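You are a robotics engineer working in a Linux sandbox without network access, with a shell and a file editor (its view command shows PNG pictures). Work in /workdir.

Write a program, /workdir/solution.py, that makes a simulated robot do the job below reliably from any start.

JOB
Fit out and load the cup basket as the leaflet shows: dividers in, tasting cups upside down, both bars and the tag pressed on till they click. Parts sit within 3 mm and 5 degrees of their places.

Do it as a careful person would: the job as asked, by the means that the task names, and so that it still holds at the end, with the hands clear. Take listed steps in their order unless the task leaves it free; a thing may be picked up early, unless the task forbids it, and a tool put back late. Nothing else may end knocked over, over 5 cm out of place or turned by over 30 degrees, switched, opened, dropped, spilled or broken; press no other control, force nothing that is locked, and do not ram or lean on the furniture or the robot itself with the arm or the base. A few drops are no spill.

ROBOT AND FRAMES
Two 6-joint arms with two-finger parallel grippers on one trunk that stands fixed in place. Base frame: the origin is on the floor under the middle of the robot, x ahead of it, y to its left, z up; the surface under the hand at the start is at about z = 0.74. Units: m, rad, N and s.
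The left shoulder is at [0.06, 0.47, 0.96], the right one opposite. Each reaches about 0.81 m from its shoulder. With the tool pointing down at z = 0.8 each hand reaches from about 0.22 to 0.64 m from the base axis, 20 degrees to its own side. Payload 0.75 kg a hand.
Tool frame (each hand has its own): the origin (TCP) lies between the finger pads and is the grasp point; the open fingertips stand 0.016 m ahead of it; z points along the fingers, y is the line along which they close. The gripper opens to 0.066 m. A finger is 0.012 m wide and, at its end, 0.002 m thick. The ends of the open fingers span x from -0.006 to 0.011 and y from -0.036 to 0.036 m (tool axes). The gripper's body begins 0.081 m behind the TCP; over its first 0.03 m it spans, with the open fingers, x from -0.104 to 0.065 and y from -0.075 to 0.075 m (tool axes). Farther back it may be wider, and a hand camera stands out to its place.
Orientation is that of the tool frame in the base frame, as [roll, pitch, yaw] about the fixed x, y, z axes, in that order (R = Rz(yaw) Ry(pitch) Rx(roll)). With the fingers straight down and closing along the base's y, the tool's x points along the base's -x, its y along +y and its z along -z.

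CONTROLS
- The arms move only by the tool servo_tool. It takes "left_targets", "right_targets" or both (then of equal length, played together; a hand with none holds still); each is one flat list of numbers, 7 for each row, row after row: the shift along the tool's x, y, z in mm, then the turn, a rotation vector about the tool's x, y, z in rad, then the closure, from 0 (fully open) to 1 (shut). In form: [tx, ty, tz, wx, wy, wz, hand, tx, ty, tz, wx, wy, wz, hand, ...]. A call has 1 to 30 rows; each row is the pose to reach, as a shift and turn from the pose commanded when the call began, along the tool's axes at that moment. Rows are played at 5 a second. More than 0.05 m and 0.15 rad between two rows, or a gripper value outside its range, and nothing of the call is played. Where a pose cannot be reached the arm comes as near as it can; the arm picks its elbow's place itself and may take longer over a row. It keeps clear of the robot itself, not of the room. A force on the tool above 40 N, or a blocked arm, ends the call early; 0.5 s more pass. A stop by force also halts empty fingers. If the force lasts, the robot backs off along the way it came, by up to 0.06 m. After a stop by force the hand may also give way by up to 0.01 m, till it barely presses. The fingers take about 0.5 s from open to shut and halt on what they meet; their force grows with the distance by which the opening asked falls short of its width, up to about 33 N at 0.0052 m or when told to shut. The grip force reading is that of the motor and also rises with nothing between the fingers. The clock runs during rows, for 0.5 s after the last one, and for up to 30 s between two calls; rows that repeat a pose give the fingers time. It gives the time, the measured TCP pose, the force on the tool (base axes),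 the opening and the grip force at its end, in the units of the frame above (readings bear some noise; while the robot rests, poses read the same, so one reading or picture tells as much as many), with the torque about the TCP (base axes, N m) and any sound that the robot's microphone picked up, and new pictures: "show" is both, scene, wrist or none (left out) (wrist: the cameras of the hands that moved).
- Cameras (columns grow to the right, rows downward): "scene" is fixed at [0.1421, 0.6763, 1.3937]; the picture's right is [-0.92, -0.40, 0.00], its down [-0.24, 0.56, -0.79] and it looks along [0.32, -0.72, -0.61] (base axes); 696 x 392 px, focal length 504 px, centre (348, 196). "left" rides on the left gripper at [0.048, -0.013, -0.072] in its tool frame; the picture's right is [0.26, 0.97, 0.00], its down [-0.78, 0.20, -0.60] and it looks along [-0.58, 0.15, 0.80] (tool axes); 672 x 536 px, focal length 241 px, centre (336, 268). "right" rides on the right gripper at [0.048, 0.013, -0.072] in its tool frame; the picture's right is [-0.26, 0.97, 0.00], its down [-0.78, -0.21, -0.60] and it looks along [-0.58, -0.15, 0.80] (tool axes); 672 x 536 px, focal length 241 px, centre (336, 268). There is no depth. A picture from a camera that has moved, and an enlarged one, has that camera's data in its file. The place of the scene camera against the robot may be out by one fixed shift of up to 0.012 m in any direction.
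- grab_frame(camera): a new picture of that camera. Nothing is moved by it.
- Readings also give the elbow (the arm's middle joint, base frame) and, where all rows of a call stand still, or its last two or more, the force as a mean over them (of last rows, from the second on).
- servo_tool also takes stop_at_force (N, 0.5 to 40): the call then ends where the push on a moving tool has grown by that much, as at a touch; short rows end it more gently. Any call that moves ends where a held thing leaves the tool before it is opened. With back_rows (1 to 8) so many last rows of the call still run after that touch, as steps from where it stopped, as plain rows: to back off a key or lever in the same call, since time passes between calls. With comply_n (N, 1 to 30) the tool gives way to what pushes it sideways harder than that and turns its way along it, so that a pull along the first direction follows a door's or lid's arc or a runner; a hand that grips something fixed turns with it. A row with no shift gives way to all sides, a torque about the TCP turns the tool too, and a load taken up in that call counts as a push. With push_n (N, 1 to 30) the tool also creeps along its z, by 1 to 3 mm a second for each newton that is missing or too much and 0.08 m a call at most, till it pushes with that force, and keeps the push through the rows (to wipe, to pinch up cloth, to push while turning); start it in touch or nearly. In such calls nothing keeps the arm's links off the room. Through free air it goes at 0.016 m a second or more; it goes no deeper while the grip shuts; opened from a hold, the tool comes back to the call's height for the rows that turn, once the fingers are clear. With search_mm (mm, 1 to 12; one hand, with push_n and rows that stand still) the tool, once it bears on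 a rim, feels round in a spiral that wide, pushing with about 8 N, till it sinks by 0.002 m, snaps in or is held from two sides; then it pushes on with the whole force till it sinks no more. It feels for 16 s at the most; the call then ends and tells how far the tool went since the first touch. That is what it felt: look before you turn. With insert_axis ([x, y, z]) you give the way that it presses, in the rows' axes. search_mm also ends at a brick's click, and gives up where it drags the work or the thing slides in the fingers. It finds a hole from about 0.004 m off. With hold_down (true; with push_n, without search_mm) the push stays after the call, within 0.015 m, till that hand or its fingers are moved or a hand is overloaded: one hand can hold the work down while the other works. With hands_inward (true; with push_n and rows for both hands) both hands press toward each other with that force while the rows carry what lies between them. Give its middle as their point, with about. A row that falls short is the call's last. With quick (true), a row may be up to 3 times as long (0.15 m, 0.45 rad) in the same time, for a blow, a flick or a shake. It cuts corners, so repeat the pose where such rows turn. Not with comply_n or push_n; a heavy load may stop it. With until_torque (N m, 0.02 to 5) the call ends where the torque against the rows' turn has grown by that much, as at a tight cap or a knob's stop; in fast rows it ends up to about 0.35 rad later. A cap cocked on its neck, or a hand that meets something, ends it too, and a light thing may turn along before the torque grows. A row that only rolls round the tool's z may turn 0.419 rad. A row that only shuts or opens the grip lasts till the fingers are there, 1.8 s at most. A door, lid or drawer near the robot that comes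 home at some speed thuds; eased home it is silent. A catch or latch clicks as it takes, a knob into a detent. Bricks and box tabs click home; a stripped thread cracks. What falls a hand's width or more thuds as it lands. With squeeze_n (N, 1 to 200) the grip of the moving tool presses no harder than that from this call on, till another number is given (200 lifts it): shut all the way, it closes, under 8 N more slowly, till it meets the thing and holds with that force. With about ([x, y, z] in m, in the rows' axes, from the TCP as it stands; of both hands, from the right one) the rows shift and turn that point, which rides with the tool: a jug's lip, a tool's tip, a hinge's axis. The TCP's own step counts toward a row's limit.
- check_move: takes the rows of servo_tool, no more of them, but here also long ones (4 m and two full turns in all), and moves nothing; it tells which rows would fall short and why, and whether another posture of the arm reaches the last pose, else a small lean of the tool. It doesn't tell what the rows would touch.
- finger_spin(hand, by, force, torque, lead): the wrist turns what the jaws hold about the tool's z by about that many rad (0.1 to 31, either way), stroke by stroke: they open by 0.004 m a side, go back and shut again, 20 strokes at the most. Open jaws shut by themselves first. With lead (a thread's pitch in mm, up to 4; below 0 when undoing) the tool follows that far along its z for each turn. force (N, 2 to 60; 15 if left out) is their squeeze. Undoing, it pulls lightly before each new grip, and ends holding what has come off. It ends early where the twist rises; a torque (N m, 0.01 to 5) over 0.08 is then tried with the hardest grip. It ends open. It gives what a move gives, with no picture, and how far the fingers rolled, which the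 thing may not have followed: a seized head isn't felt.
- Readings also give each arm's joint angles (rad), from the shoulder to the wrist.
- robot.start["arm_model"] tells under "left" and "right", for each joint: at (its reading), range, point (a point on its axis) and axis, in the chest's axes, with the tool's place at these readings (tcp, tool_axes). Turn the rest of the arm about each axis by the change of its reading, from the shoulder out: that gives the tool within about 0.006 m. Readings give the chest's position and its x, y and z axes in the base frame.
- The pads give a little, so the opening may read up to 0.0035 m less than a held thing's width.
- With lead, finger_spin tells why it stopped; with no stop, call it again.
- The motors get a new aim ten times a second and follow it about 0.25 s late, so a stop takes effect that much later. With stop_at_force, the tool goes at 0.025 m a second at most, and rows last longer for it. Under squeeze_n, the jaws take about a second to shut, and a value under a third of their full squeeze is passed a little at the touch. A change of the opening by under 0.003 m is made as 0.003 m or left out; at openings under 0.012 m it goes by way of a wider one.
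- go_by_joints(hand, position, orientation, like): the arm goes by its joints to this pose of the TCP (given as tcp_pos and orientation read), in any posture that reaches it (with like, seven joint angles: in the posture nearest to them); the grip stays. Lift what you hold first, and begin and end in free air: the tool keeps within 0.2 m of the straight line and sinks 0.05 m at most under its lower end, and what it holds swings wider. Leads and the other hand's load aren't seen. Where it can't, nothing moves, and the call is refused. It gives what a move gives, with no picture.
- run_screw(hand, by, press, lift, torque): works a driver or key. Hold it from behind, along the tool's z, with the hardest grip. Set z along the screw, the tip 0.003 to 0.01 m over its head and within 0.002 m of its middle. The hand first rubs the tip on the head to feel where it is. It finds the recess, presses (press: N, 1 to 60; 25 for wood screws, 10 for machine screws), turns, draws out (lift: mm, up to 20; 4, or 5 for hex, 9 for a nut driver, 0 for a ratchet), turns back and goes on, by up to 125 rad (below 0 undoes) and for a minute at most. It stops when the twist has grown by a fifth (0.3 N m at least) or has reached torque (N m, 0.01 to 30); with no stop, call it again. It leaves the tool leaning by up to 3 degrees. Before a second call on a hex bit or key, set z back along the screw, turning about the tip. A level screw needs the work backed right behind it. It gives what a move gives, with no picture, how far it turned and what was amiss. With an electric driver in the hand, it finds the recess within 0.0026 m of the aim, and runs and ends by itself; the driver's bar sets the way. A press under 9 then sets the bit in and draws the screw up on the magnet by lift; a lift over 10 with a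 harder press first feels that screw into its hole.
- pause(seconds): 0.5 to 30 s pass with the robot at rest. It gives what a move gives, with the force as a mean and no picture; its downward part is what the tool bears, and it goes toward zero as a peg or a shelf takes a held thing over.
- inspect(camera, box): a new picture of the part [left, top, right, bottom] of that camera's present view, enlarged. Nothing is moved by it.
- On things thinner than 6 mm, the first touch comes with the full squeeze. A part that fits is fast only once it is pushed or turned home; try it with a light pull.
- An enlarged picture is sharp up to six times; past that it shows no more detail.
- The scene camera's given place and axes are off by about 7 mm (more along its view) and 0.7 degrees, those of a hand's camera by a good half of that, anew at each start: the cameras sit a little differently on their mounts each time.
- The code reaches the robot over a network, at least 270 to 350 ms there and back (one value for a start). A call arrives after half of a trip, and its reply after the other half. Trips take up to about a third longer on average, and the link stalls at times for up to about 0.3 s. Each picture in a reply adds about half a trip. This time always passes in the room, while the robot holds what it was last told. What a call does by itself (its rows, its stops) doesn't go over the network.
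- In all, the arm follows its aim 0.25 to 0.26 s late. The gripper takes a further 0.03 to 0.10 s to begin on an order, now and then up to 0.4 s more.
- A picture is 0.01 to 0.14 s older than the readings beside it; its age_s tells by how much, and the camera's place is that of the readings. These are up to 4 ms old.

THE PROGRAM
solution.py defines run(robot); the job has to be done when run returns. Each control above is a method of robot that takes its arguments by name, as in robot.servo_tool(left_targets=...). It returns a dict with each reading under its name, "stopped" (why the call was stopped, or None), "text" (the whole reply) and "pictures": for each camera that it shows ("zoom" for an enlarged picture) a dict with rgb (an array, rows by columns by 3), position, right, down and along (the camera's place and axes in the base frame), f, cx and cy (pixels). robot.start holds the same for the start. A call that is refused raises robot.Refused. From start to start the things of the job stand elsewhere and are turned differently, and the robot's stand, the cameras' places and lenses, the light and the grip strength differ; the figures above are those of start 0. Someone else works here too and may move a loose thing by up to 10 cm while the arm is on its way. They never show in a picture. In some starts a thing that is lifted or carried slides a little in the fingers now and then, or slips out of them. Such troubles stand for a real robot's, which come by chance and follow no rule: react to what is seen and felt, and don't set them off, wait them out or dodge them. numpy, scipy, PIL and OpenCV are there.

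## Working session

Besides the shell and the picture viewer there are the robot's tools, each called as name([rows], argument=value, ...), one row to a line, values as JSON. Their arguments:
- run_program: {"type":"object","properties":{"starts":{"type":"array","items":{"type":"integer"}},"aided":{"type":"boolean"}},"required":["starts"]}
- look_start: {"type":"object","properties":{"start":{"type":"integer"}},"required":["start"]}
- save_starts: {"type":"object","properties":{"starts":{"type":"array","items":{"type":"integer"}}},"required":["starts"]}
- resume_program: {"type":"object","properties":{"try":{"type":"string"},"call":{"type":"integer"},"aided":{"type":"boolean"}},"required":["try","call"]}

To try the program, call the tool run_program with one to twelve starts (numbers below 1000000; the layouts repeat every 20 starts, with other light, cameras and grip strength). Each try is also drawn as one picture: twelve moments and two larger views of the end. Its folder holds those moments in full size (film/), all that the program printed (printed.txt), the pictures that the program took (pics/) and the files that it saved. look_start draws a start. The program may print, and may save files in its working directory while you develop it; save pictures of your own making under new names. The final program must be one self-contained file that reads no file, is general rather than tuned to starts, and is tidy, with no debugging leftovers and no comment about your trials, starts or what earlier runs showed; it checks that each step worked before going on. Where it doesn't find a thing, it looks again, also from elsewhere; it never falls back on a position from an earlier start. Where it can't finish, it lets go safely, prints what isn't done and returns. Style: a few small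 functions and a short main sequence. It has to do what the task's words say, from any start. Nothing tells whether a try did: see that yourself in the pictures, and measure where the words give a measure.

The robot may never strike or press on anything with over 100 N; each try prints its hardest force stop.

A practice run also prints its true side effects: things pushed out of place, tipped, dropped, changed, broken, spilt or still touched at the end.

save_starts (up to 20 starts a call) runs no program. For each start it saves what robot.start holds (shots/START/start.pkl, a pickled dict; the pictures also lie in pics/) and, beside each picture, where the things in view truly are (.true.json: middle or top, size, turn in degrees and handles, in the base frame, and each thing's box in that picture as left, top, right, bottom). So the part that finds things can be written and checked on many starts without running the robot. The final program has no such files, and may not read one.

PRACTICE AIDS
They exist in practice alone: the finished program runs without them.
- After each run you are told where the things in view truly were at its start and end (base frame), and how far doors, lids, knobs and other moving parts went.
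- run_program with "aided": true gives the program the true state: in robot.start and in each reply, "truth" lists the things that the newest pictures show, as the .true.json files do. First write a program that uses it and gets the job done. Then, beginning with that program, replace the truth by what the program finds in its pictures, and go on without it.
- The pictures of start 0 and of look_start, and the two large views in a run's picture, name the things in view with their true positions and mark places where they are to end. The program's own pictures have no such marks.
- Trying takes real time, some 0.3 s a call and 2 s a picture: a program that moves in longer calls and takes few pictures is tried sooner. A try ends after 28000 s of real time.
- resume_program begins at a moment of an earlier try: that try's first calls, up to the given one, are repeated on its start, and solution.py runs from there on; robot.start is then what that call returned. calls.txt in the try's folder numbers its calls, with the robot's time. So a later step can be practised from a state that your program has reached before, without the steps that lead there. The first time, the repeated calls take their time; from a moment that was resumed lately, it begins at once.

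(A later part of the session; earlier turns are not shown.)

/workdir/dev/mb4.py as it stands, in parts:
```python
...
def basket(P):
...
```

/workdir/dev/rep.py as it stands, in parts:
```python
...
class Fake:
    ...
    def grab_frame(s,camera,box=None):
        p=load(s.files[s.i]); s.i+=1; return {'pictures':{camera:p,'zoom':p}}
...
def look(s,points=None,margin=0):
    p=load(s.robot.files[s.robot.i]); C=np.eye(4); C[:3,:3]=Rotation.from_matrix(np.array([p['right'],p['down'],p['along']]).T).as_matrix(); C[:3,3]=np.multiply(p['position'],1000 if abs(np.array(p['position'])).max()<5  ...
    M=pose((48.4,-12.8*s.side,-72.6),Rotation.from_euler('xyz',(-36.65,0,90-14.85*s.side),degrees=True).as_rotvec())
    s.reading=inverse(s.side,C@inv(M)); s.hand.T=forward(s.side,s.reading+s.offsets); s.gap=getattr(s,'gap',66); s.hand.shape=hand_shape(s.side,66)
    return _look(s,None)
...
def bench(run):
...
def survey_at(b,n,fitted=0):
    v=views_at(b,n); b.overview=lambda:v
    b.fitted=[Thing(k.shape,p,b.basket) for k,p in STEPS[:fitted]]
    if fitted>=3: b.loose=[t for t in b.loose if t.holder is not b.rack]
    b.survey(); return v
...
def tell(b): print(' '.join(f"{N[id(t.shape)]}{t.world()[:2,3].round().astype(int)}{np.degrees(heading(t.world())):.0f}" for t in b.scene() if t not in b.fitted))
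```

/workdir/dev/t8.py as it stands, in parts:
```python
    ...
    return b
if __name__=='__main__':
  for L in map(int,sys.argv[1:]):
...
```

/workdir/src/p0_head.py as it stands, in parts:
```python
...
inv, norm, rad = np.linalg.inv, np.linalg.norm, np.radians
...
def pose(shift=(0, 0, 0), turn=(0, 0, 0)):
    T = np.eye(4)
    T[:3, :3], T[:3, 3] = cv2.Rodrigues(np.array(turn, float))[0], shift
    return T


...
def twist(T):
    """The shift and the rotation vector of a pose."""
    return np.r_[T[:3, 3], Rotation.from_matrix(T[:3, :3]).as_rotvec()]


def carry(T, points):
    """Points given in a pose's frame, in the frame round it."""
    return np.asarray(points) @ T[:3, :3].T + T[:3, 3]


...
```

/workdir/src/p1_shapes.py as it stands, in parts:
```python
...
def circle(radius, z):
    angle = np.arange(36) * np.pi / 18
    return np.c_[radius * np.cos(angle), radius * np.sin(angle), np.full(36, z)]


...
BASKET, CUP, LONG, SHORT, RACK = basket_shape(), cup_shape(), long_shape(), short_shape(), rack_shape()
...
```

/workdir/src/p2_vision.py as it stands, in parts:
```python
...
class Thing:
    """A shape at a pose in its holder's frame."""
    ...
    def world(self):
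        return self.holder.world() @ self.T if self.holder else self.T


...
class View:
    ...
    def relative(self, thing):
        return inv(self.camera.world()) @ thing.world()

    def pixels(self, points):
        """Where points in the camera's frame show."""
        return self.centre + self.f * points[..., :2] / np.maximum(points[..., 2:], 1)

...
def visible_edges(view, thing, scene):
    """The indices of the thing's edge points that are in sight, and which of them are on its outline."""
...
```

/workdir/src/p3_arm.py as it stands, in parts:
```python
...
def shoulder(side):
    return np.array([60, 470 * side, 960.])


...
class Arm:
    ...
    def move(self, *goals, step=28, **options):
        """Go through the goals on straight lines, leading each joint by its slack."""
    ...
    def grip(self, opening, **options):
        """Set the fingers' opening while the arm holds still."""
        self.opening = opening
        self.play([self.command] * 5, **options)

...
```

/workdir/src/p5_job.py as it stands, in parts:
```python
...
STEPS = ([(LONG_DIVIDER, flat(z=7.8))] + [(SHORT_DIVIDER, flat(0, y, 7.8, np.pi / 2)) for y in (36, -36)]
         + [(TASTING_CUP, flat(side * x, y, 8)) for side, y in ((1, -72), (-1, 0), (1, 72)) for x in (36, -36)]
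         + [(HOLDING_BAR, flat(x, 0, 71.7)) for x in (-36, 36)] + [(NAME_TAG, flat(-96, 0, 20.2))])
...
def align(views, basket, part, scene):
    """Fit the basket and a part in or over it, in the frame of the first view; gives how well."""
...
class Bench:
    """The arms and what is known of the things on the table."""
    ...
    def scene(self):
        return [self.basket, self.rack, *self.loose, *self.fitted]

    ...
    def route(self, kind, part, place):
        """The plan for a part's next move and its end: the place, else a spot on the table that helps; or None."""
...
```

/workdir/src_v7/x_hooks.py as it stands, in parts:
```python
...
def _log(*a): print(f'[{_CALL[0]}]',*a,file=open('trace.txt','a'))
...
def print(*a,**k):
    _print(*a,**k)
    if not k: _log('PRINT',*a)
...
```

```bash
cd /workdir && cat > tmp/meas.py <<'E'
import numpy as np
# start: long, short, short, six cups, two bars, tag (x y in mm) | turns of long, short, short, bar, bar, tag
D='''124 515 20 515 -16 515 56 478 93 551 92 551 21 479 21 480 -51 552 -52 479 20 551 20 419 20|-90 -180 0 -90 -90 90
125 515 20 515 -16 515 56 479 91 551 93 551 20 478 20 480 -52 552 -52 479 20 551 20 419 20|-90 -180 0 -90 -90 90
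126 533 35 533 -2 532 70 496 106 566 108 567 36 496 33 498 -40 570 -38 496 34 568 35 436 33|-89 -179 1 91 -89 -89
127 515 -30 515 -66 515 6 479 43 551 42 550 -30 479 -30 479 -102 551 -102 479 -30 551 -30 419 -30|-90 180 0 -90 -90 -90
128 521 34 522 -2 520 69 485 105 556 107 557 34 488 -38 485 34 558 -38 485 33 557 34 425 32|-89 -179 1 91 -89 90
129 515 70 515 34 515 106 478 141 551 143 550 70 478 71 480 -2 550 -2 479 70 551 70 419 70|-90 0 0 90 -90 -90
130 564 27 565 -9 564 62 526 98 598 101 601 27 529 26 531 -46 602 -44 528 26 600 28 468 24|-89 -179 2 91 -89 91
131 515 52 517 16 515 88 478 123 551 125 551 54 480 51 480 -20 552 -18 479 52 551 53 419 51|-89 1 1 91 -89 90
132 515 20 515 -16 515 56 479 93 552 92 551 21 480 19 479 -51 552 -53 479 20 551 20 419 20|-90 -180 0 -90 90 -90
133 512 57 513 21 511 92 473 127 546 129 549 57 476 56 478 -17 550 -15 476 56 548 58 416 54|-88 2 2 -88 -88 92
134 515 20 515 -16 515 56 480 92 552 92 552 20 480 20 479 -52 551 -53 479 20 551 20 419 20|-90 -180 0 90 -90 90
135 544 68 546 32 543 105 505 138 578 142 580 69 583 -3 506 67 511 -5 508 67 580 70 448 65|-88 2 2 -88 92 92'''
G=np.array([0,-36j,36j]+[x+1j*y for x in(-36,36) for y in(-72,0,72)]+[-36,36,-96])
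for l in D.split('\n'):
    a,b=l.split('|'); v=list(map(float,a.split())); p=np.array(v[1::2])+1j*np.array(v[2::2]); t=np.array(b.split(),float)
    r=(p[9:]-p[9:].mean())@(G[9:]-G[9:].mean()).conj(); r/=abs(r); q=(p-p[9:].mean())/r+G[9:].mean()
    d=abs(q[:,None]-G); e=np.r_[d[:3,:3].min(1),d[3:9,3:9].min(1)]
    print(int(v[0]),'worst divider %.1f cup %.1f mm'%(e[:3].max(),e[3:].max()),'cells',len(set(d[3:9,3:9].argmin(1))),'turn %.1f'%abs((t-np.degrees(np.angle(r))+45)%90-45).max())
E
python tmp/meas.py; cd dev && timeout 500 python - <<'E'
from rep import *
b=bench('045_start134'); print(b.surveys)
survey_at(b,0); tell(b)
survey_at(b,len(b.surveys)-1,9); tell(b)
E
grep go_by ../runs/045_start134/calls.txt; ls ../runs/045_start134/film
```

```text
124 worst divider 0.0 cup 1.4 mm cells 6 turn 0.0
125 worst divider 0.0 cup 1.0 mm cells 6 turn 0.0
126 worst divider 1.1 cup 2.2 mm cells 6 turn 0.1
127 worst divider 0.0 cup 1.0 mm cells 6 turn 0.0
128 worst divider 0.7 cup 2.2 mm cells 6 turn 0.9
129 worst divider 0.0 cup 1.4 mm cells 6 turn 0.0
130 worst divider 1.5 cup 1.5 mm cells 6 turn 0.7
131 worst divider 1.5 cup 1.4 mm cells 6 turn 0.9
132 worst divider 0.0 cup 1.4 mm cells 6 turn 0.0
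133 worst divider 1.0 cup 1.5 mm cells 6 turn 0.3
134 worst divider 0.0 cup 1.0 mm cells 6 turn 0.0
135 worst divider 0.9 cup 2.0 mm cells 6 turn 0.2
[10, 118]
BASKET[521  23]0 RACK[324 -16]-6 LONG[324 -16]-6 SHORT[290 -13]-6 SHORT[358 -20]-6 TAG[294 209]-72 CUP[386 209]-90 CUP[ 459 -199]-90 CUP[ 313 -179]-90 CUP[484 199]-90 CUP[ 594 -181]-90 CUP[587 230]-90 BAR[388 305]82 BAR[ 614 -292]-62
BASKET[521  23]0 RACK[324 -16]-6 TAG[294 209]-71 BAR[395 248]-45 BAR[490 -96]-1
1 2.1 s go_by_joints
2 3.8 s go_by_joints
341 778.3 s go_by_joints
342 779.4 s go_by_joints
417 965.0 s go_by_joints
419 970.8 s go_by_joints
00_0s.png
01_32s.png
02_78s.png
03_125s.png
04_157s.png
05_232s.png
06_298s.png
07_418s.png
08_527s.png
09_656s.png
10_900s.png
11_971s.png
```

View /workdir/runs/045_start134/film.png

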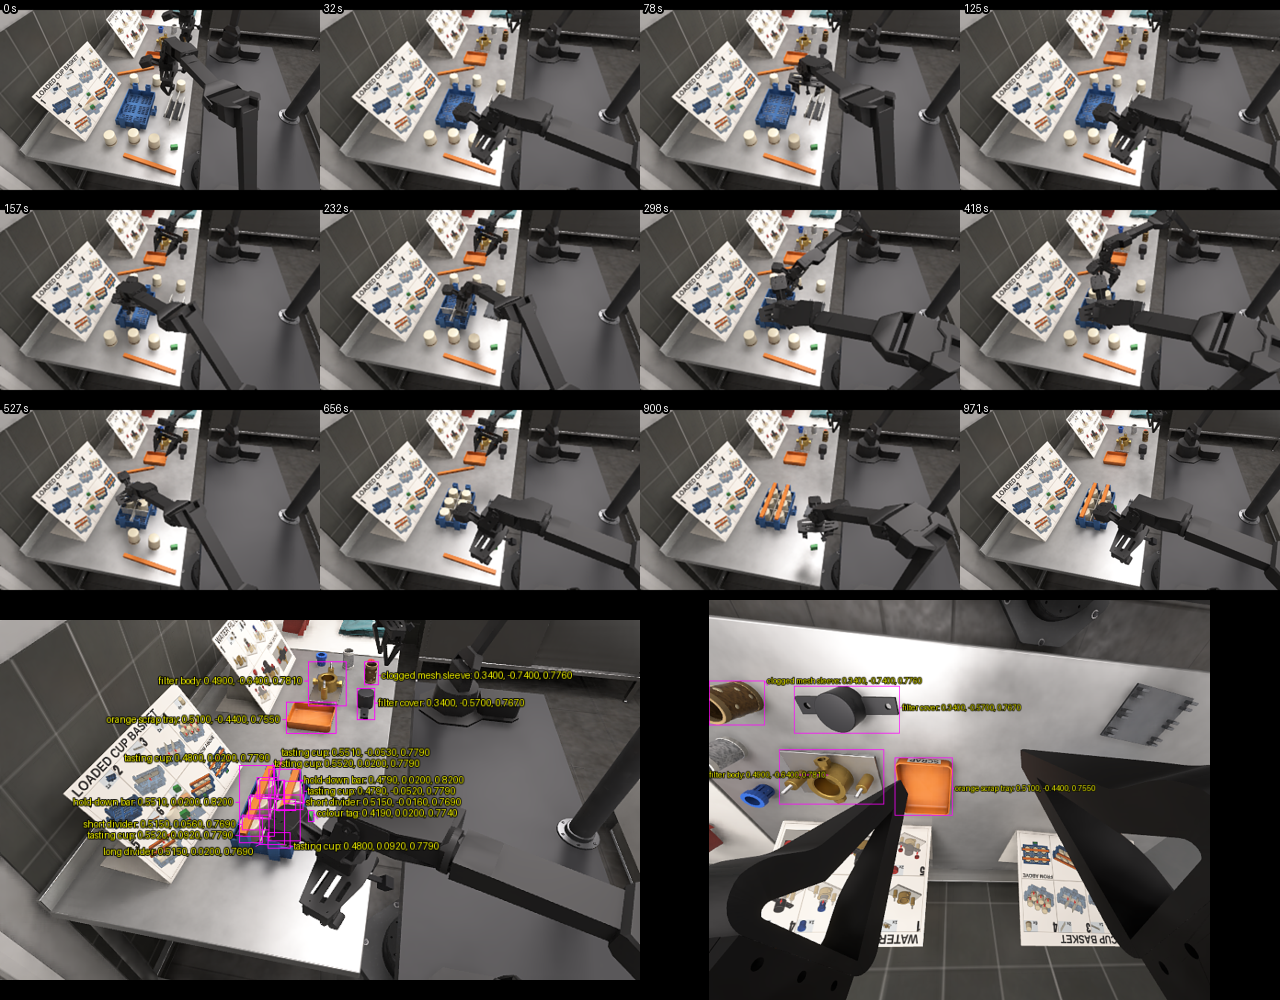

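run_program(starts=[136,137,138,139,140,141,142,143,144,145,146,147])

```text
start 136: the program ran to its end; ended at 954 s after 434 calls; force stops 0; side effects: none; picture: runs/046_start136/film.png
truly, at the start (base frame, m): 
truly, at the end (base frame, m): long divider middle [0.514, 0.121, 0.769], turned -90.0 degrees; short divider middle [0.514, 0.084, 0.769], turned 0.0 degrees; short divider middle [0.515, 0.157, 0.769], turned 0.0 degrees; tasting cup middle [0.479, 0.191, 0.779], turned 179.0 degrees; tasting cup middle [0.55, 0.192, 0.779], turned 43.0 degrees; tasting cup middle [0.55, 0.121, 0.779], turned 82.0 degrees; tasting cup middle [0.479, 0.121, 0.779], turned 86.0 degrees; tasting cup middle [0.478, 0.048, 0.779], turned 121.0 degrees; tasting cup middle [0.55, 0.047, 0.779], turned -178.0 degrees; hold-down bar middle [0.479, 0.12, 0.82], turned -90.0 degrees; hold-down bar middle [0.551, 0.12, 0.82], turned -90.0 degrees; colour tag middle [0.419, 0.12, 0.774], turned 90.0 degrees; filter cover middle [0.34, -0.47, 0.767], turned -86.0 degrees; orange scrap tray middle [0.51, -0.34, 0.755], turned -90.0 degrees; clogged mesh sleeve middle [0.34, -0.64, 0.776], turned 90.0 degrees; filter body middle [0.49, -0.54, 0.781], turned -90.0 degrees
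Done.

start 137: the program ran to its end; ended at 1103 s after 467 calls; force stops 0; side effects: none; picture: runs/046_start137/film.png
truly, at the start (base frame, m): 
truly, at the end (base frame, m): long divider middle [0.52, 0.051, 0.769], turned -90.0 degrees; short divider middle [0.521, 0.015, 0.769], turned 0.0 degrees; short divider middle [0.52, 0.087, 0.769], turned 0.0 degrees; tasting cup middle [0.484, 0.123, 0.779], turned 177.0 degrees; tasting cup middle [0.556, 0.124, 0.779], turned 106.0 degrees; tasting cup middle [0.557, 0.05, 0.779], turned 29.0 degrees; tasting cup middle [0.484, 0.05, 0.779], turned 102.0 degrees; tasting cup middle [0.484, -0.022, 0.779], turned 124.0 degrees; tasting cup middle [0.557, -0.02, 0.779], turned 161.0 degrees; hold-down bar middle [0.484, 0.051, 0.82], turned -90.0 degrees; hold-down bar middle [0.556, 0.051, 0.82], turned -90.0 degrees; colour tag middle [0.424, 0.051, 0.774], turned 90.0 degrees; filter cover middle [0.39, -0.57, 0.767], turned -86.0 degrees; orange scrap tray middle [0.56, -0.44, 0.755], turned -90.0 degrees; divider stand middle [0.355, 0.092, 0.749], turned -95.0 degrees; filter body middle [0.54, -0.64, 0.781], turned -90.0 degrees
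Trouble: the tag is no longer where it was
Done.

start 138: the program ran to its end; ended at 1134 s after 488 calls; force stops 0; side effects: none; picture: runs/046_start138/film.png
truly, at the start (base frame, m): 
truly, at the end (base frame, m): long divider middle [0.518, 0.066, 0.769], turned -88.0 degrees; short divider middle [0.52, 0.029, 0.769], turned 2.0 degrees; short divider middle [0.517, 0.101, 0.769], turned 2.0 degrees; tasting cup middle [0.48, 0.136, 0.779], turned 170.0 degrees; tasting cup middle [0.552, 0.139, 0.779], turned 126.0 degrees; tasting cup middle [0.554, 0.067, 0.779], turned 73.0 degrees; tasting cup middle [0.481, 0.064, 0.779], turned 121.0 degrees; tasting cup middle [0.485, -0.007, 0.779], turned 119.0 degrees; tasting cup middle [0.557, -0.005, 0.779], turned 119.0 degrees; hold-down bar middle [0.482, 0.065, 0.82], turned 92.0 degrees; hold-down bar middle [0.554, 0.067, 0.82], turned -88.0 degrees; colour tag middle [0.422, 0.063, 0.774], turned 91.0 degrees; filter cover middle [0.39, -0.52, 0.767], turned -86.0 degrees; orange scrap tray middle [0.56, -0.39, 0.755], turned -90.0 degrees; clogged mesh sleeve middle [0.39, -0.69, 0.776], turned 90.0 degrees; divider stand middle [0.353, 0.078, 0.749], turned -93.0 degrees
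Trouble: stopped in row 11 (left hand): the held thing left the tool; the commanded pose is now the measured one
Done.

start 139: the program ran to its end; ended at 1031 s after 440 calls; force stops 0; side effects: none; picture: runs/046_start139/film.png
truly, at the start (base frame, m): 
truly, at the end (base frame, m): long divider middle [0.516, 0.018, 0.769], turned -90.0 degrees; short divider middle [0.517, -0.018, 0.769], turned 180.0 degrees; short divider middle [0.516, 0.054, 0.769], turned 0.0 degrees; tasting cup middle [0.482, 0.091, 0.779], turned 67.0 degrees; tasting cup middle [0.553, 0.09, 0.779], turned 75.0 degrees; tasting cup middle [0.553, 0.018, 0.779], turned 44.0 degrees; tasting cup middle [0.482, 0.019, 0.779], turned -175.0 degrees; tasting cup middle [0.481, -0.053, 0.779], turned 116.0 degrees; tasting cup middle [0.552, -0.054, 0.779], turned 124.0 degrees; hold-down bar middle [0.481, 0.018, 0.82], turned 90.0 degrees; hold-down bar middle [0.553, 0.018, 0.82], turned -90.0 degrees; colour tag middle [0.421, 0.018, 0.774], turned 90.0 degrees; filter cover middle [0.34, -0.57, 0.767], turned -86.0 degrees; orange scrap tray middle [0.51, -0.44, 0.755], turned -90.0 degrees; filter body middle [0.49, -0.64, 0.781], turned -90.0 degrees; clogged mesh sleeve middle [0.34, -0.74, 0.776], turned 90.0 degrees
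Trouble: the cup is no longer where it was
Done.

start 140: the program ran to its end; ended at 1044 s after 443 calls; force stops 0; side effects: none; picture: runs/046_start140/film.png
truly, at the start (base frame, m): 
truly, at the end (base frame, m): long divider middle [0.514, 0.043, 0.769], turned -90.0 degrees; short divider middle [0.514, 0.007, 0.769], turned 0.0 degrees; short divider middle [0.514, 0.079, 0.769], turned 0.0 degrees; tasting cup middle [0.477, 0.113, 0.779], turned -177.0 degrees; tasting cup middle [0.549, 0.116, 0.779], turned 56.0 degrees; tasting cup middle [0.55, 0.044, 0.779], turned 76.0 degrees; tasting cup middle [0.478, -0.029, 0.779], turned 90.0 degrees; tasting cup middle [0.479, 0.043, 0.779], turned 128.0 degrees; tasting cup middle [0.551, -0.03, 0.779], turned 118.0 degrees; hold-down bar middle [0.478, 0.043, 0.82], turned 90.0 degrees; hold-down bar middle [0.55, 0.043, 0.82], turned 90.0 degrees; colour tag middle [0.418, 0.042, 0.774], turned 90.0 degrees; filter cover middle [0.39, -0.57, 0.767], turned -86.0 degrees; orange scrap tray middle [0.56, -0.44, 0.755], turned -90.0 degrees; divider stand middle [0.344, 0.055, 0.749], turned -82.0 degrees
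Trouble: the tag is no longer where it was
Done.

start 141: the program ran to its end; ended at 1076 s after 463 calls; force stops 0; side effects: none; picture: runs/046_start141/film.png
truly, at the start (base frame, m): 
truly, at the end (base frame, m): long divider middle [0.519, 0.09, 0.769], turned -88.0 degrees; short divider middle [0.521, 0.053, 0.769], turned 1.0 degrees; short divider middle [0.518, 0.126, 0.769], turned 1.0 degrees; tasting cup middle [0.481, 0.161, 0.779], turned 152.0 degrees; tasting cup middle [0.554, 0.162, 0.779], turned 60.0 degrees; tasting cup middle [0.555, 0.091, 0.779], turned 77.0 degrees; tasting cup middle [0.484, 0.089, 0.779], turned 120.0 degrees; tasting cup middle [0.486, 0.016, 0.779], turned 111.0 degrees; tasting cup middle [0.558, 0.018, 0.779], turned 108.0 degrees; hold-down bar middle [0.483, 0.089, 0.82], turned -89.0 degrees; hold-down bar middle [0.555, 0.091, 0.82], turned -88.0 degrees; colour tag middle [0.423, 0.087, 0.774], turned 91.0 degrees; filter cover middle [0.39, -0.47, 0.767], turned -86.0 degrees; clogged mesh sleeve middle [0.39, -0.64, 0.776], turned 90.0 degrees; orange scrap tray middle [0.56, -0.34, 0.755], turned -90.0 degrees; filter body middle [0.54, -0.54, 0.781], turned -90.0 degrees
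Done.

start 142: the program ran to its end; ended at 985 s after 441 calls; force stops 0; side effects: none; picture: runs/046_start142/film.png
truly, at the start (base frame, m): 
truly, at the end (base frame, m): long divider middle [0.521, 0.068, 0.769], turned -88.0 degrees; short divider middle [0.522, 0.032, 0.769], turned 2.0 degrees; short divider middle [0.519, 0.104, 0.769], turned 2.0 degrees; tasting cup middle [0.483, 0.138, 0.779], turned 148.0 degrees; tasting cup middle [0.555, 0.141, 0.779], turned 99.0 degrees; tasting cup middle [0.556, 0.07, 0.779], turned 73.0 degrees; tasting cup middle [0.484, 0.067, 0.779], turned 118.0 degrees; tasting cup middle [0.488, -0.005, 0.779], turned 131.0 degrees; tasting cup middle [0.56, -0.003, 0.779], turned 153.0 degrees; hold-down bar middle [0.485, 0.067, 0.82], turned 92.0 degrees; hold-down bar middle [0.557, 0.069, 0.82], turned -88.0 degrees; colour tag middle [0.425, 0.065, 0.774], turned -88.0 degrees; filter cover middle [0.39, -0.52, 0.767], turned -86.0 degrees; orange scrap tray middle [0.56, -0.39, 0.755], turned -90.0 degrees; divider stand middle [0.352, 0.088, 0.749], turned -81.0 degrees; clogged mesh sleeve middle [0.39, -0.69, 0.776], turned 90.0 degrees
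Done.

start 143: the program ran to its end; ended at 2159 s after 847 calls; force stops 2, the hardest at 40 N; side effects: none; picture: runs/046_start143/film.png
truly, at the start (base frame, m): 
truly, at the end (base frame, m): 
Trouble: the part is not seen at the basket
Trouble: the short divider is no longer where it was
Trouble: stopped in row 7 (left hand): the force on the tool passed its limit at 40 N (the readings are from after the stop); the commanded pose is now the measured one
Trouble: the short divider is not seated
Trouble: stopped in row 8 (left hand): the force on the tool passed its limit at 40 N (the readings are from after the stop); the commanded pose is now the measured one
Trouble: the part is not seen at the basket
Trouble: the short divider is not seated
Trouble: the part is not seen at the basket
Trouble: the short divider is not seated
Trouble: the short divider is not seated
Trouble: the short divider is not seated
Trouble: the short divider is not seated
Not done: short divider, short divider, cup, cup, cup, cup, cup, cup, bar, bar, tag

start 144: the program ran to its end; ended at 871 s after 393 calls; force stops 0; side effects: none; picture: runs/046_start144/film.png
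truly, at the start (base frame, m): 
truly, at the end (base frame, m): long divider middle [0.515, 0.02, 0.769], turned -90.0 degrees; short divider middle [0.515, -0.016, 0.769], turned -180.0 degrees; short divider middle [0.515, 0.056, 0.769], turned 0.0 degrees; tasting cup middle [0.479, 0.092, 0.779], turned 31.0 degrees; tasting cup middle [0.552, 0.092, 0.779], turned 73.0 degrees; tasting cup middle [0.55, 0.02, 0.779], turned 40.0 degrees; tasting cup middle [0.478, 0.019, 0.779], turned 168.0 degrees; tasting cup middle [0.479, -0.051, 0.779], turned 113.0 degrees; tasting cup middle [0.552, -0.052, 0.779], turned 134.0 degrees; hold-down bar middle [0.479, 0.02, 0.82], turned -90.0 degrees; hold-down bar middle [0.551, 0.02, 0.82], turned -90.0 degrees; colour tag middle [0.419, 0.02, 0.774], turned 90.0 degrees; filter cover middle [0.34, -0.57, 0.767], turned -86.0 degrees; orange scrap tray middle [0.51, -0.44, 0.755], turned -90.0 degrees; filter body middle [0.49, -0.64, 0.781], turned -90.0 degrees; clogged mesh sleeve middle [0.34, -0.74, 0.776], turned 90.0 degrees
Done.

start 145: the program ran to its end; ended at 866 s after 387 calls; force stops 0; side effects: none; picture: runs/046_start145/film.png
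truly, at the start (base frame, m): 
truly, at the end (base frame, m): long divider middle [0.515, 0.02, 0.769], turned -90.0 degrees; short divider middle [0.515, -0.016, 0.769], turned -180.0 degrees; short divider middle [0.514, 0.056, 0.769], turned 0.0 degrees; tasting cup middle [0.479, 0.091, 0.779], turned -148.0 degrees; tasting cup middle [0.552, 0.091, 0.779], turned 52.0 degrees; tasting cup middle [0.551, 0.02, 0.779], turned 67.0 degrees; tasting cup middle [0.479, 0.019, 0.779], turned 133.0 degrees; tasting cup middle [0.478, -0.052, 0.779], turned 104.0 degrees; tasting cup middle [0.552, -0.052, 0.779], turned 113.0 degrees; hold-down bar middle [0.479, 0.02, 0.82], turned -90.0 degrees; hold-down bar middle [0.551, 0.02, 0.82], turned -90.0 degrees; colour tag middle [0.419, 0.02, 0.774], turned 90.0 degrees; filter cover middle [0.34, -0.57, 0.767], turned -86.0 degrees; orange scrap tray middle [0.51, -0.44, 0.755], turned -90.0 degrees; filter body middle [0.49, -0.64, 0.781], turned -90.0 degrees; clogged mesh sleeve middle [0.34, -0.74, 0.776], turned 90.0 degrees
Done.

start 146: the program ran to its end; ended at 1064 s after 465 calls; force stops 0; side effects: none; picture: runs/046_start146/film.png
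truly, at the start (base frame, m): 
truly, at the end (base frame, m): long divider middle [0.534, 0.034, 0.769], turned -89.0 degrees; short divider middle [0.535, -0.001, 0.769], turned -179.0 degrees; short divider middle [0.533, 0.07, 0.769], turned 1.0 degrees; tasting cup middle [0.497, 0.106, 0.779], turned 61.0 degrees; tasting cup middle [0.569, 0.108, 0.779], turned 55.0 degrees; tasting cup middle [0.571, 0.035, 0.779], turned 76.0 degrees; tasting cup middle [0.497, 0.033, 0.779], turned 101.0 degrees; tasting cup middle [0.499, -0.039, 0.779], turned 118.0 degrees; tasting cup middle [0.57, -0.036, 0.779], turned 124.0 degrees; hold-down bar middle [0.498, 0.034, 0.82], turned 91.0 degrees; hold-down bar middle [0.569, 0.035, 0.82], turned -89.0 degrees; colour tag middle [0.438, 0.033, 0.774], turned -89.0 degrees; filter cover middle [0.39, -0.57, 0.767], turned -86.0 degrees; orange scrap tray middle [0.56, -0.44, 0.755], turned -90.0 degrees; divider stand middle [0.372, 0.048, 0.749], turned -89.0 degrees; filter body middle [0.54, -0.64, 0.781], turned -90.0 degrees
Done.

start 147: the program ran to its end; ended at 997 s after 448 calls; force stops 0; side effects: none; picture: runs/046_start147/film.png
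truly, at the start (base frame, m): 
truly, at the end (base frame, m): long divider middle [0.515, -0.03, 0.769], turned -90.0 degrees; short divider middle [0.516, -0.066, 0.769], turned -180.0 degrees; short divider middle [0.515, 0.005, 0.769], turned 0.0 degrees; tasting cup middle [0.478, 0.042, 0.779], turned 74.0 degrees; tasting cup middle [0.551, 0.042, 0.779], turned 63.0 degrees; tasting cup middle [0.55, -0.03, 0.779], turned 129.0 degrees; tasting cup middle [0.479, -0.031, 0.779], turned 146.0 degrees; tasting cup middle [0.481, -0.102, 0.779], turned 138.0 degrees; tasting cup middle [0.552, -0.102, 0.779], turned 137.0 degrees; hold-down bar middle [0.479, -0.03, 0.82], turned -90.0 degrees; hold-down bar middle [0.551, -0.03, 0.82], turned -90.0 degrees; colour tag middle [0.419, -0.031, 0.774], turned -89.0 degrees; filter cover middle [0.34, -0.62, 0.767], turned -86.0 degrees; orange scrap tray middle [0.51, -0.49, 0.755], turned -90.0 degrees
Trouble: the cup is no longer where it was
Done.
```

```bash
cd /workdir; sed -n 36,130p runs/046_start143/calls.txt | awk '{printf "%s:%s ", $1, substr($4,1,2)}'; echo; ls runs/046_start143/pics/*.png | xargs -n1 basename | sort -n | sed -n 18,70p | tr '\n' ' '
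```

```text
36:se 37:gr 38:se 39:se 40:in 41:se 42:in 43:se 44:se 45:se 46:se 47:se 48:in 49:in 50:se 51:se 52:se 53:se 54:se 55:se 56:in 57:in 58:se 59:in 60:in 61:se 62:se 63:se 64:in 65:in 66:se 67:se 68:in 69:se 70:in 71:se 72:se 73:se 74:se 75:se 76:in 77:in 78:se 79:in 80:in 81:se 82:se 83:se 84:se 85:se 86:se 87:in 88:in 89:se 90:in 91:in 92:se 93:in 94:in 95:se 96:se 97:se 98:se 99:se 100:se 101:in 102:in 103:se 104:se 105:se 106:se 107:se 108:se 109:in 110:in 111:se 112:se 113:se 114:se 115:se 116:se 117:se 118:se 119:se 120:se 121:go 122:se 123:go 124:se 125:gr 126:se 127:gr 128:se 129:gr 130:se 
048_right.png 051_right.png 055_zoom.png 058_zoom.png 065_zoom.png 066_zoom.png 075_zoom.png 076_zoom.png 078_zoom.png 079_zoom.png 084_zoom.png 085_zoom.png 089_zoom.png 091_zoom.png 099_zoom.png 100_zoom.png 102_zoom.png 103_zoom.png 111_zoom.png 112_zoom.png 115_zoom.png 116_zoom.png 118_zoom.png 119_zoom.png 127_zoom.png 128_zoom.png 136_zoom.png 137_zoom.png 155_left.png 157_left.png 159_left.png 163_right.png 165_right.png 167_right.png 171_zoom.png 173_zoom.png 179_left.png 181_left.png 183_left.png 187_right.png 189_right.png 191_right.png 195_zoom.png 197_zoom.png 204_zoom.png 205_zoom.png 208_zoom.png 209_zoom.png 211_zoom.png 212_zoom.png 232_left.png 234_left.png 236_left.png 
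```

View /workdir/runs/046_start143/film.png

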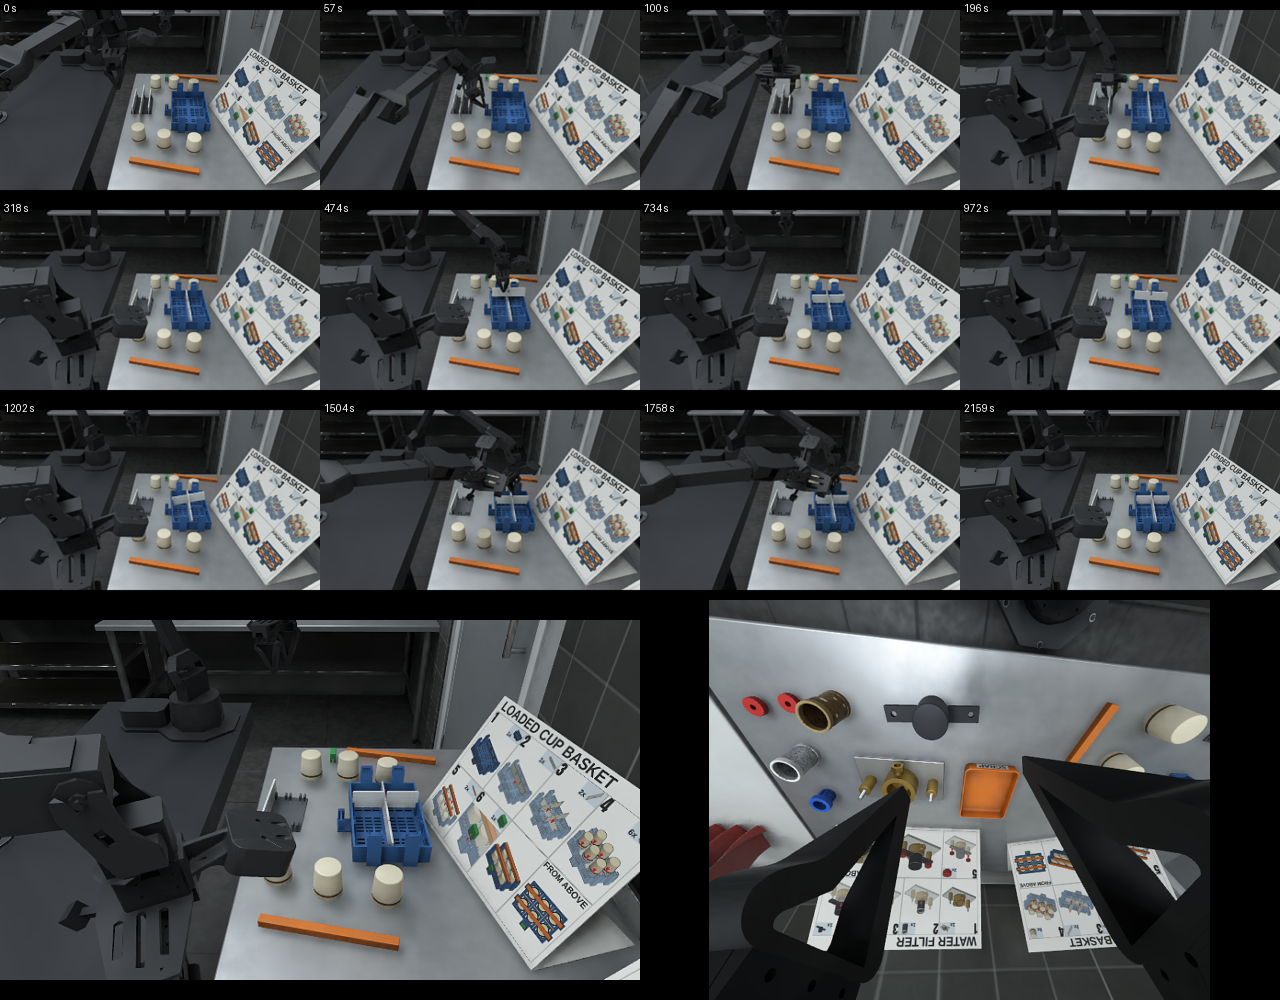

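```bash
cd /workdir && cat > tmp/sheet.py <<'E'
import sys,cv2,glob,numpy as np
d,out,cols,w=sys.argv[1],sys.argv[2],int(sys.argv[3]),int(sys.argv[4]); ims=[]
for n in sys.argv[5:]:
    f=glob.glob(f'runs/{d}/pics/{int(n):03d}_*.png')[0]; im=cv2.imread(f); im=cv2.resize(im,(w,int(w*536/672)),interpolation=cv2.INTER_AREA)
    cv2.putText(im,n,(4,16),0,.55,(0,255,255),2); ims.append(im)
while len(ims)%cols: ims.append(ims[0]*0)
cv2.imwrite(out,np.vstack([np.hstack(ims[i:i+cols]) for i in range(0,len(ims),cols)]))
E
python tmp/sheet.py 046_start143 tmp/s.png 4 380 84 85 99 100 102 103 111 112 118 119 136 137
```

```text
(no output)
```

View /workdir/tmp/s.png

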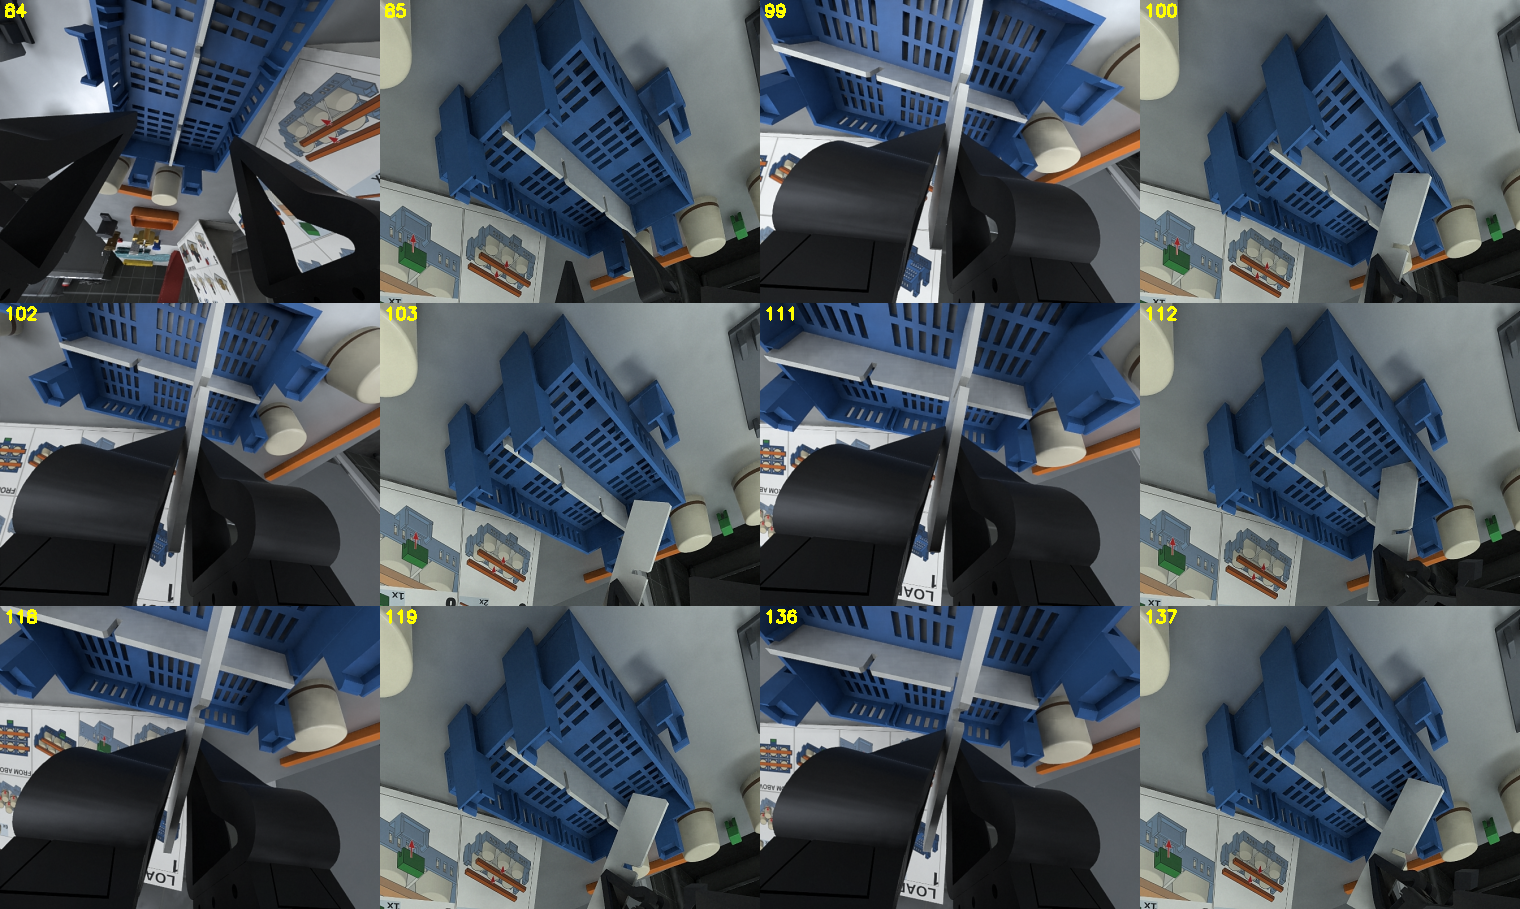

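```bash
cd /workdir/dev && cat core.py | head -30; cat > rep2.py <<'E'
from rep import *
np.set_printoptions(suppress=True,linewidth=200,precision=1)
def ov(v,things,scene):
    im=(255*((v.image**2-.01).clip(0,1))**.8).astype(np.uint8)
    for t,c in zip(things[::-1],((255,0,0),(255,255,0),(0,255,0))):
        i,o=visible_edges(v,t,scene); p=np.floor(v.pixels(carry(v.relative(t),t.shape.points[i]))+.5).astype(int)
        for q in p: cv2.circle(im,tuple(map(int,q)),1,c,-1)
    return im[...,::-1]
def goto(b,n):
    R=b.arms[0].robot; R.i=[int(os.path.basename(f).split('_')[0]) for f in R.files].index(n)
def held(b,nf):
    b.fitted=[Thing(k.shape,p,b.basket) for k,p in STEPS[:nf]]; kind,place=STEPS[nf]
    if nf: b.loose=[t for t in b.loose if t.shape is not LONG]
    parts=[t for t in b.loose if t.shape is kind.shape]
    parts.sort(key=lambda t: t.world()[1, 3] - norm(t.world()[:3, 3] - shoulder(1)))
    part=parts[nf==2]; plan,end=b.route(kind,part,b.basket.T@place)
    print(plan.arm.name,'g',plan.grip.pick[:3,3],'tilt',np.degrees(np.arccos(-plan.grip.pick[2,2])),'cost',plan.cost)
    part.T,part.holder=inv(plan.grip.put),plan.arm.hand; plan.arm.gap=3
    return part,plan,place@plan.end
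_al=core.align if hasattr(core,'align') else None
def watch(b,arm,part,place,n,ims=None):
    goto(b,n); w=arm.mate; views=[a.look() for a in (arm,w)]
    before=views[1].camera.T=views[1].camera.T@w.bias; scene=[*b.scene(),arm.hand]; T0=part.T
    s=align(views,b.basket,part,scene)
    w.bias=w.bias@pose(*twist(inv(before)@views[1].camera.T).reshape(2,3)/2)
    k=np.array([1,1,1,57.3,57.3,57.3])
    print(n,'sup %.2f'%s,'miss',twist(inv(place)@inv(b.basket.T)@part.world())*k,'slide',twist(inv(T0)@part.T)*k,'B',b.basket.T[:3,3],'tcp',arm.hand.T[:3,3])
    if ims is not None: ims.append(np.vstack([cv2.resize(ov(v,[b.basket,part],scene),(400,319),interpolation=cv2.INTER_AREA) for v in views]))
    return views
if __name__=='__main__':
    b=bench(sys.argv[1]); survey_at(b,0); tell(b)
    part,plan,place=held(b,int(sys.argv[2])); ims=[]
    for n in sys.argv[3:]: watch(b,plan.arm,part,place,int(n),ims)
    cv2.imwrite('/workdir/tmp/s.png',np.hstack(ims[:4]))
E
ls ../runs/044_start123/pics/*.png | xargs -n1 basename | sort -n | sed -n 20,44p | tr '\n' ' '; python rep2.py 046_start143 1 99 102 111 115 118 127 136
```

```text
import sys; sys.path.insert(0,'/workdir/dev')
import os
for f in('p0_head','p1_shapes','p2_vision','p3_arm','p4_bench','p5_job'):
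    if os.path.exists(f'/workdir/src/{f}.py'): exec(compile(open(f'/workdir/src/{f}.py').read(),f'/workdir/src/{f}.py','exec'))
import util
from util import load,pickle,glob
import time
np.set_printoptions(suppress=True,linewidth=220,precision=2)
def overlay(v,things,scene=(),col=(255,0,0)):
    im=(255*((v.image**2-.01).clip(0,1))**.8).astype(np.uint8)
    for t in things:
        i,o=visible_edges(v,t,scene)
        for u,w in np.floor(v.pixels(carry(v.relative(t),t.shape.points[i]))+.5).astype(int): im[w,u]=col
    return im
def small(im,k=.66): return cv2.resize(im,None,fx=k,fy=k,interpolation=cv2.INTER_AREA)
def show(ims,cols=2,path='/workdir/tmp/a.png'): util.sheet(ims,cols,path)
def survey_views(L):
    d=glob.glob(f'/workdir/runs/01[56]_start{20+L}')[0]
    B,V,LOG=pickle.load(open(d+'/survey.pkl','rb'))
    fs=[f for f in sorted(glob.glob(d+'/pics/*.png')) if '/000_' not in f][-6:]; out=[]
    for f,r in zip(fs,V):
        v=View(load(f),Thing(None,r['T']),r['cast']); v.clear=np.unpackbits(r['clear'])[:v.clear.size].reshape(v.clear.shape); out.append(v)
    return out,B

def picfile(d,n):
    return sorted(glob.glob(f'{d}/pics/{n:03d}_*.png'))
def undump(path):
    d=os.path.dirname(path)
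    class U(pickle.Unpickler):
        def find_class(s,m,n):
054_zoom.png 057_zoom.png 064_zoom.png 065_zoom.png 068_zoom.png 069_zoom.png 072_zoom.png 073_zoom.png 076_zoom.png 077_zoom.png 082_zoom.png 083_zoom.png 087_zoom.png 089_zoom.png 096_zoom.png 097_zoom.png 101_zoom.png 102_zoom.png 104_zoom.png 105_zoom.png 110_zoom.png 111_zoom.png 115_zoom.png 117_zoom.png 124_zoom.png BASKET[516 169]0 RACK[308 220]0 LONG[308 220]0 SHORT[274 220]0 SHORT[342 221]0 TAG[416 454]-3 CUP[413 -18]-90 CUP[315  14]-90 CUP[361 377]-90 CUP[454 374]-90 CUP[521 -33]-90 CUP[549 345]-90 BAR[ 414 -117]80 BAR[569 464]78
left g [  0.  -18.7  38.4] tilt 10.000000000000012 cost 1.3340356311624024
99 sup 0.33 miss [  4.8  -5.2  40.4 -25.9  -1.5   4.7] slide [ -0.6 -24.9 -24.3 -23.9   0.2   4.8] B [519.5 174.3 746.6] tcp [513.1 206.6 857.2]
102 sup 0.29 miss [  7.9  -5.5  83.2 -22.6  -1.5   3.6] slide [-0.3 -1.1  0.3 -1.4  0.   0.4] B [516.1 176.8 740.5] tcp [513.9 205.7 893.9]
111 sup 0.38 miss [  2.    3.5  18.1 -21.5  -0.3   2. ] slide [ -0.2   6.2 -18.2 -12.4   0.    0.3] B [515.6 176.7 740.7] tcp [504.5 209.8 847.1]
115 sup 0.26 miss [  3.1  22.2   5.6 -27.8  -2.2   1.3] slide [-0.9 -2.4  1.7 -8.8  0.  -0. ] B [515.4 176.4 740.5] tcp [521.  210.7 831.4]
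118 sup 0.27 miss [  4.5  24.8  39.5 -28.6  -2.1   2. ] slide [-0.6 -1.5 -0.3 -0.9 -0.   0.7] B [513.4 177.3 740.2] tcp [522.9 209.8 864.5]
127 sup 0.28 miss [  0.9   7.9  26.3 -32.2  -0.4   0.7] slide [ 0.  -1.3 -0.6 -1.3  0.   0. ] B [513.3 177.6 740.8] tcp [510.3 211.9 852.3]
136 sup 0.30 miss [  0.5   6.7  27.5 -32.6  -0.3   0.8] slide [-0.2 -1.   0.2 -0.9  0.   0.1] B [512.7 177.7 740.6] tcp [508.6 212.  852.6]
```

View /workdir/tmp/s.png

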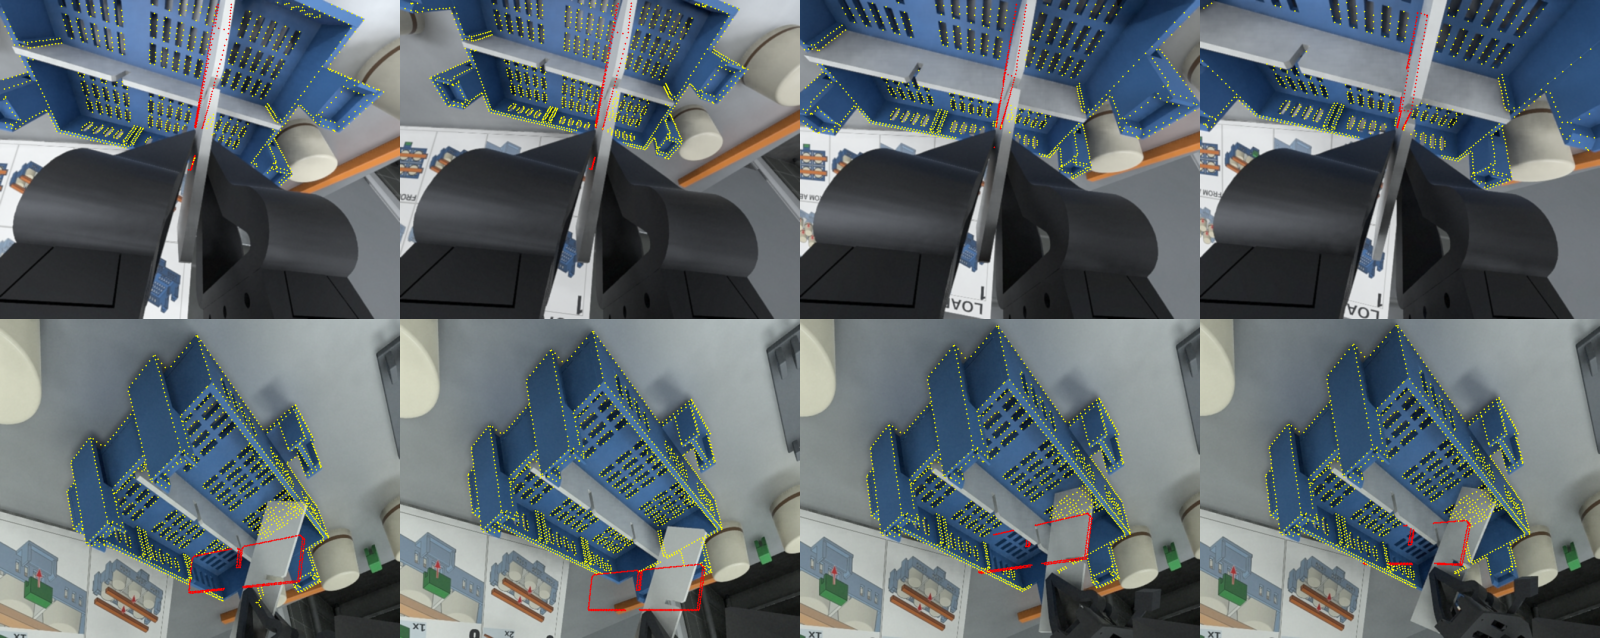

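```bash
cd /workdir && cat > src/x_div.py <<'E'

# ---- dividers only; pictures after the grip and along the carry
_br=Bench.bring
def _b2(self,arm,part,T):
    if part.shape is not SHORT: return _br(self,arm,part,T)
    got=[]; arm.move=lambda *g,**k:got.extend(g); _br(self,arm,part,T); del arm.move
    _log('BRING',arm.hand.T[:3,3],*[P[:3,3].round() for P in got])
    arm.robot.grab_frame(camera=arm.name); _log('pic grip')
    arm.move(*got,step=22)
    arm.robot.grab_frame(camera=arm.name); arm.robot.grab_frame(camera='scene'); _log('pic end')
Bench.bring=_b2
STEPS=STEPS[:3]+STEPS[3:]
_f3=Bench.fit_part
class _End(Exception): pass
def _f4(self,kind,place):
    if len(self.fitted)==3: raise _End
    return _f3(self,kind,place)
Bench.fit_part=_f4
def persist(step,bench,tries):
    for _ in range(min(tries,3)):
        try: return step(bench)
        except _End: return
        except (Trouble,ValueError) as t: print('Trouble:',t)
E
dev/build.sh p0_head.py p1_shapes.py p2_vision.py p3_arm.py p4_bench.py p5_job.py x_hooks.py x_div.py
```

```text
(no output)
```

run_program(starts=[143,89,72], aided=true)

```text
start 143: the program ran to its end; ended at 323 s after 138 calls; force stops 0; side effects: none; picture: runs/047_start143/film.png
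truly, at the start (base frame, m): 
truly, at the end (base frame, m): 
Not done: cup, cup, cup, cup, cup, cup, bar, bar, tag
cpu 45

start 89: the program ran to its end; ended at 310 s after 133 calls; force stops 0; side effects: none; picture: runs/047_start89/film.png
truly, at the start (base frame, m): 
truly, at the end (base frame, m): 
Not done: cup, cup, cup, cup, cup, cup, bar, bar, tag
cpu 53

start 72: the program ran to its end; ended at 312 s after 127 calls; force stops 0; side effects: none; picture: runs/047_start72/film.png
truly, at the start (base frame, m): 
truly, at the end (base frame, m): 
Not done: cup, cup, cup, cup, cup, cup, bar, bar, tag
cpu 48
```

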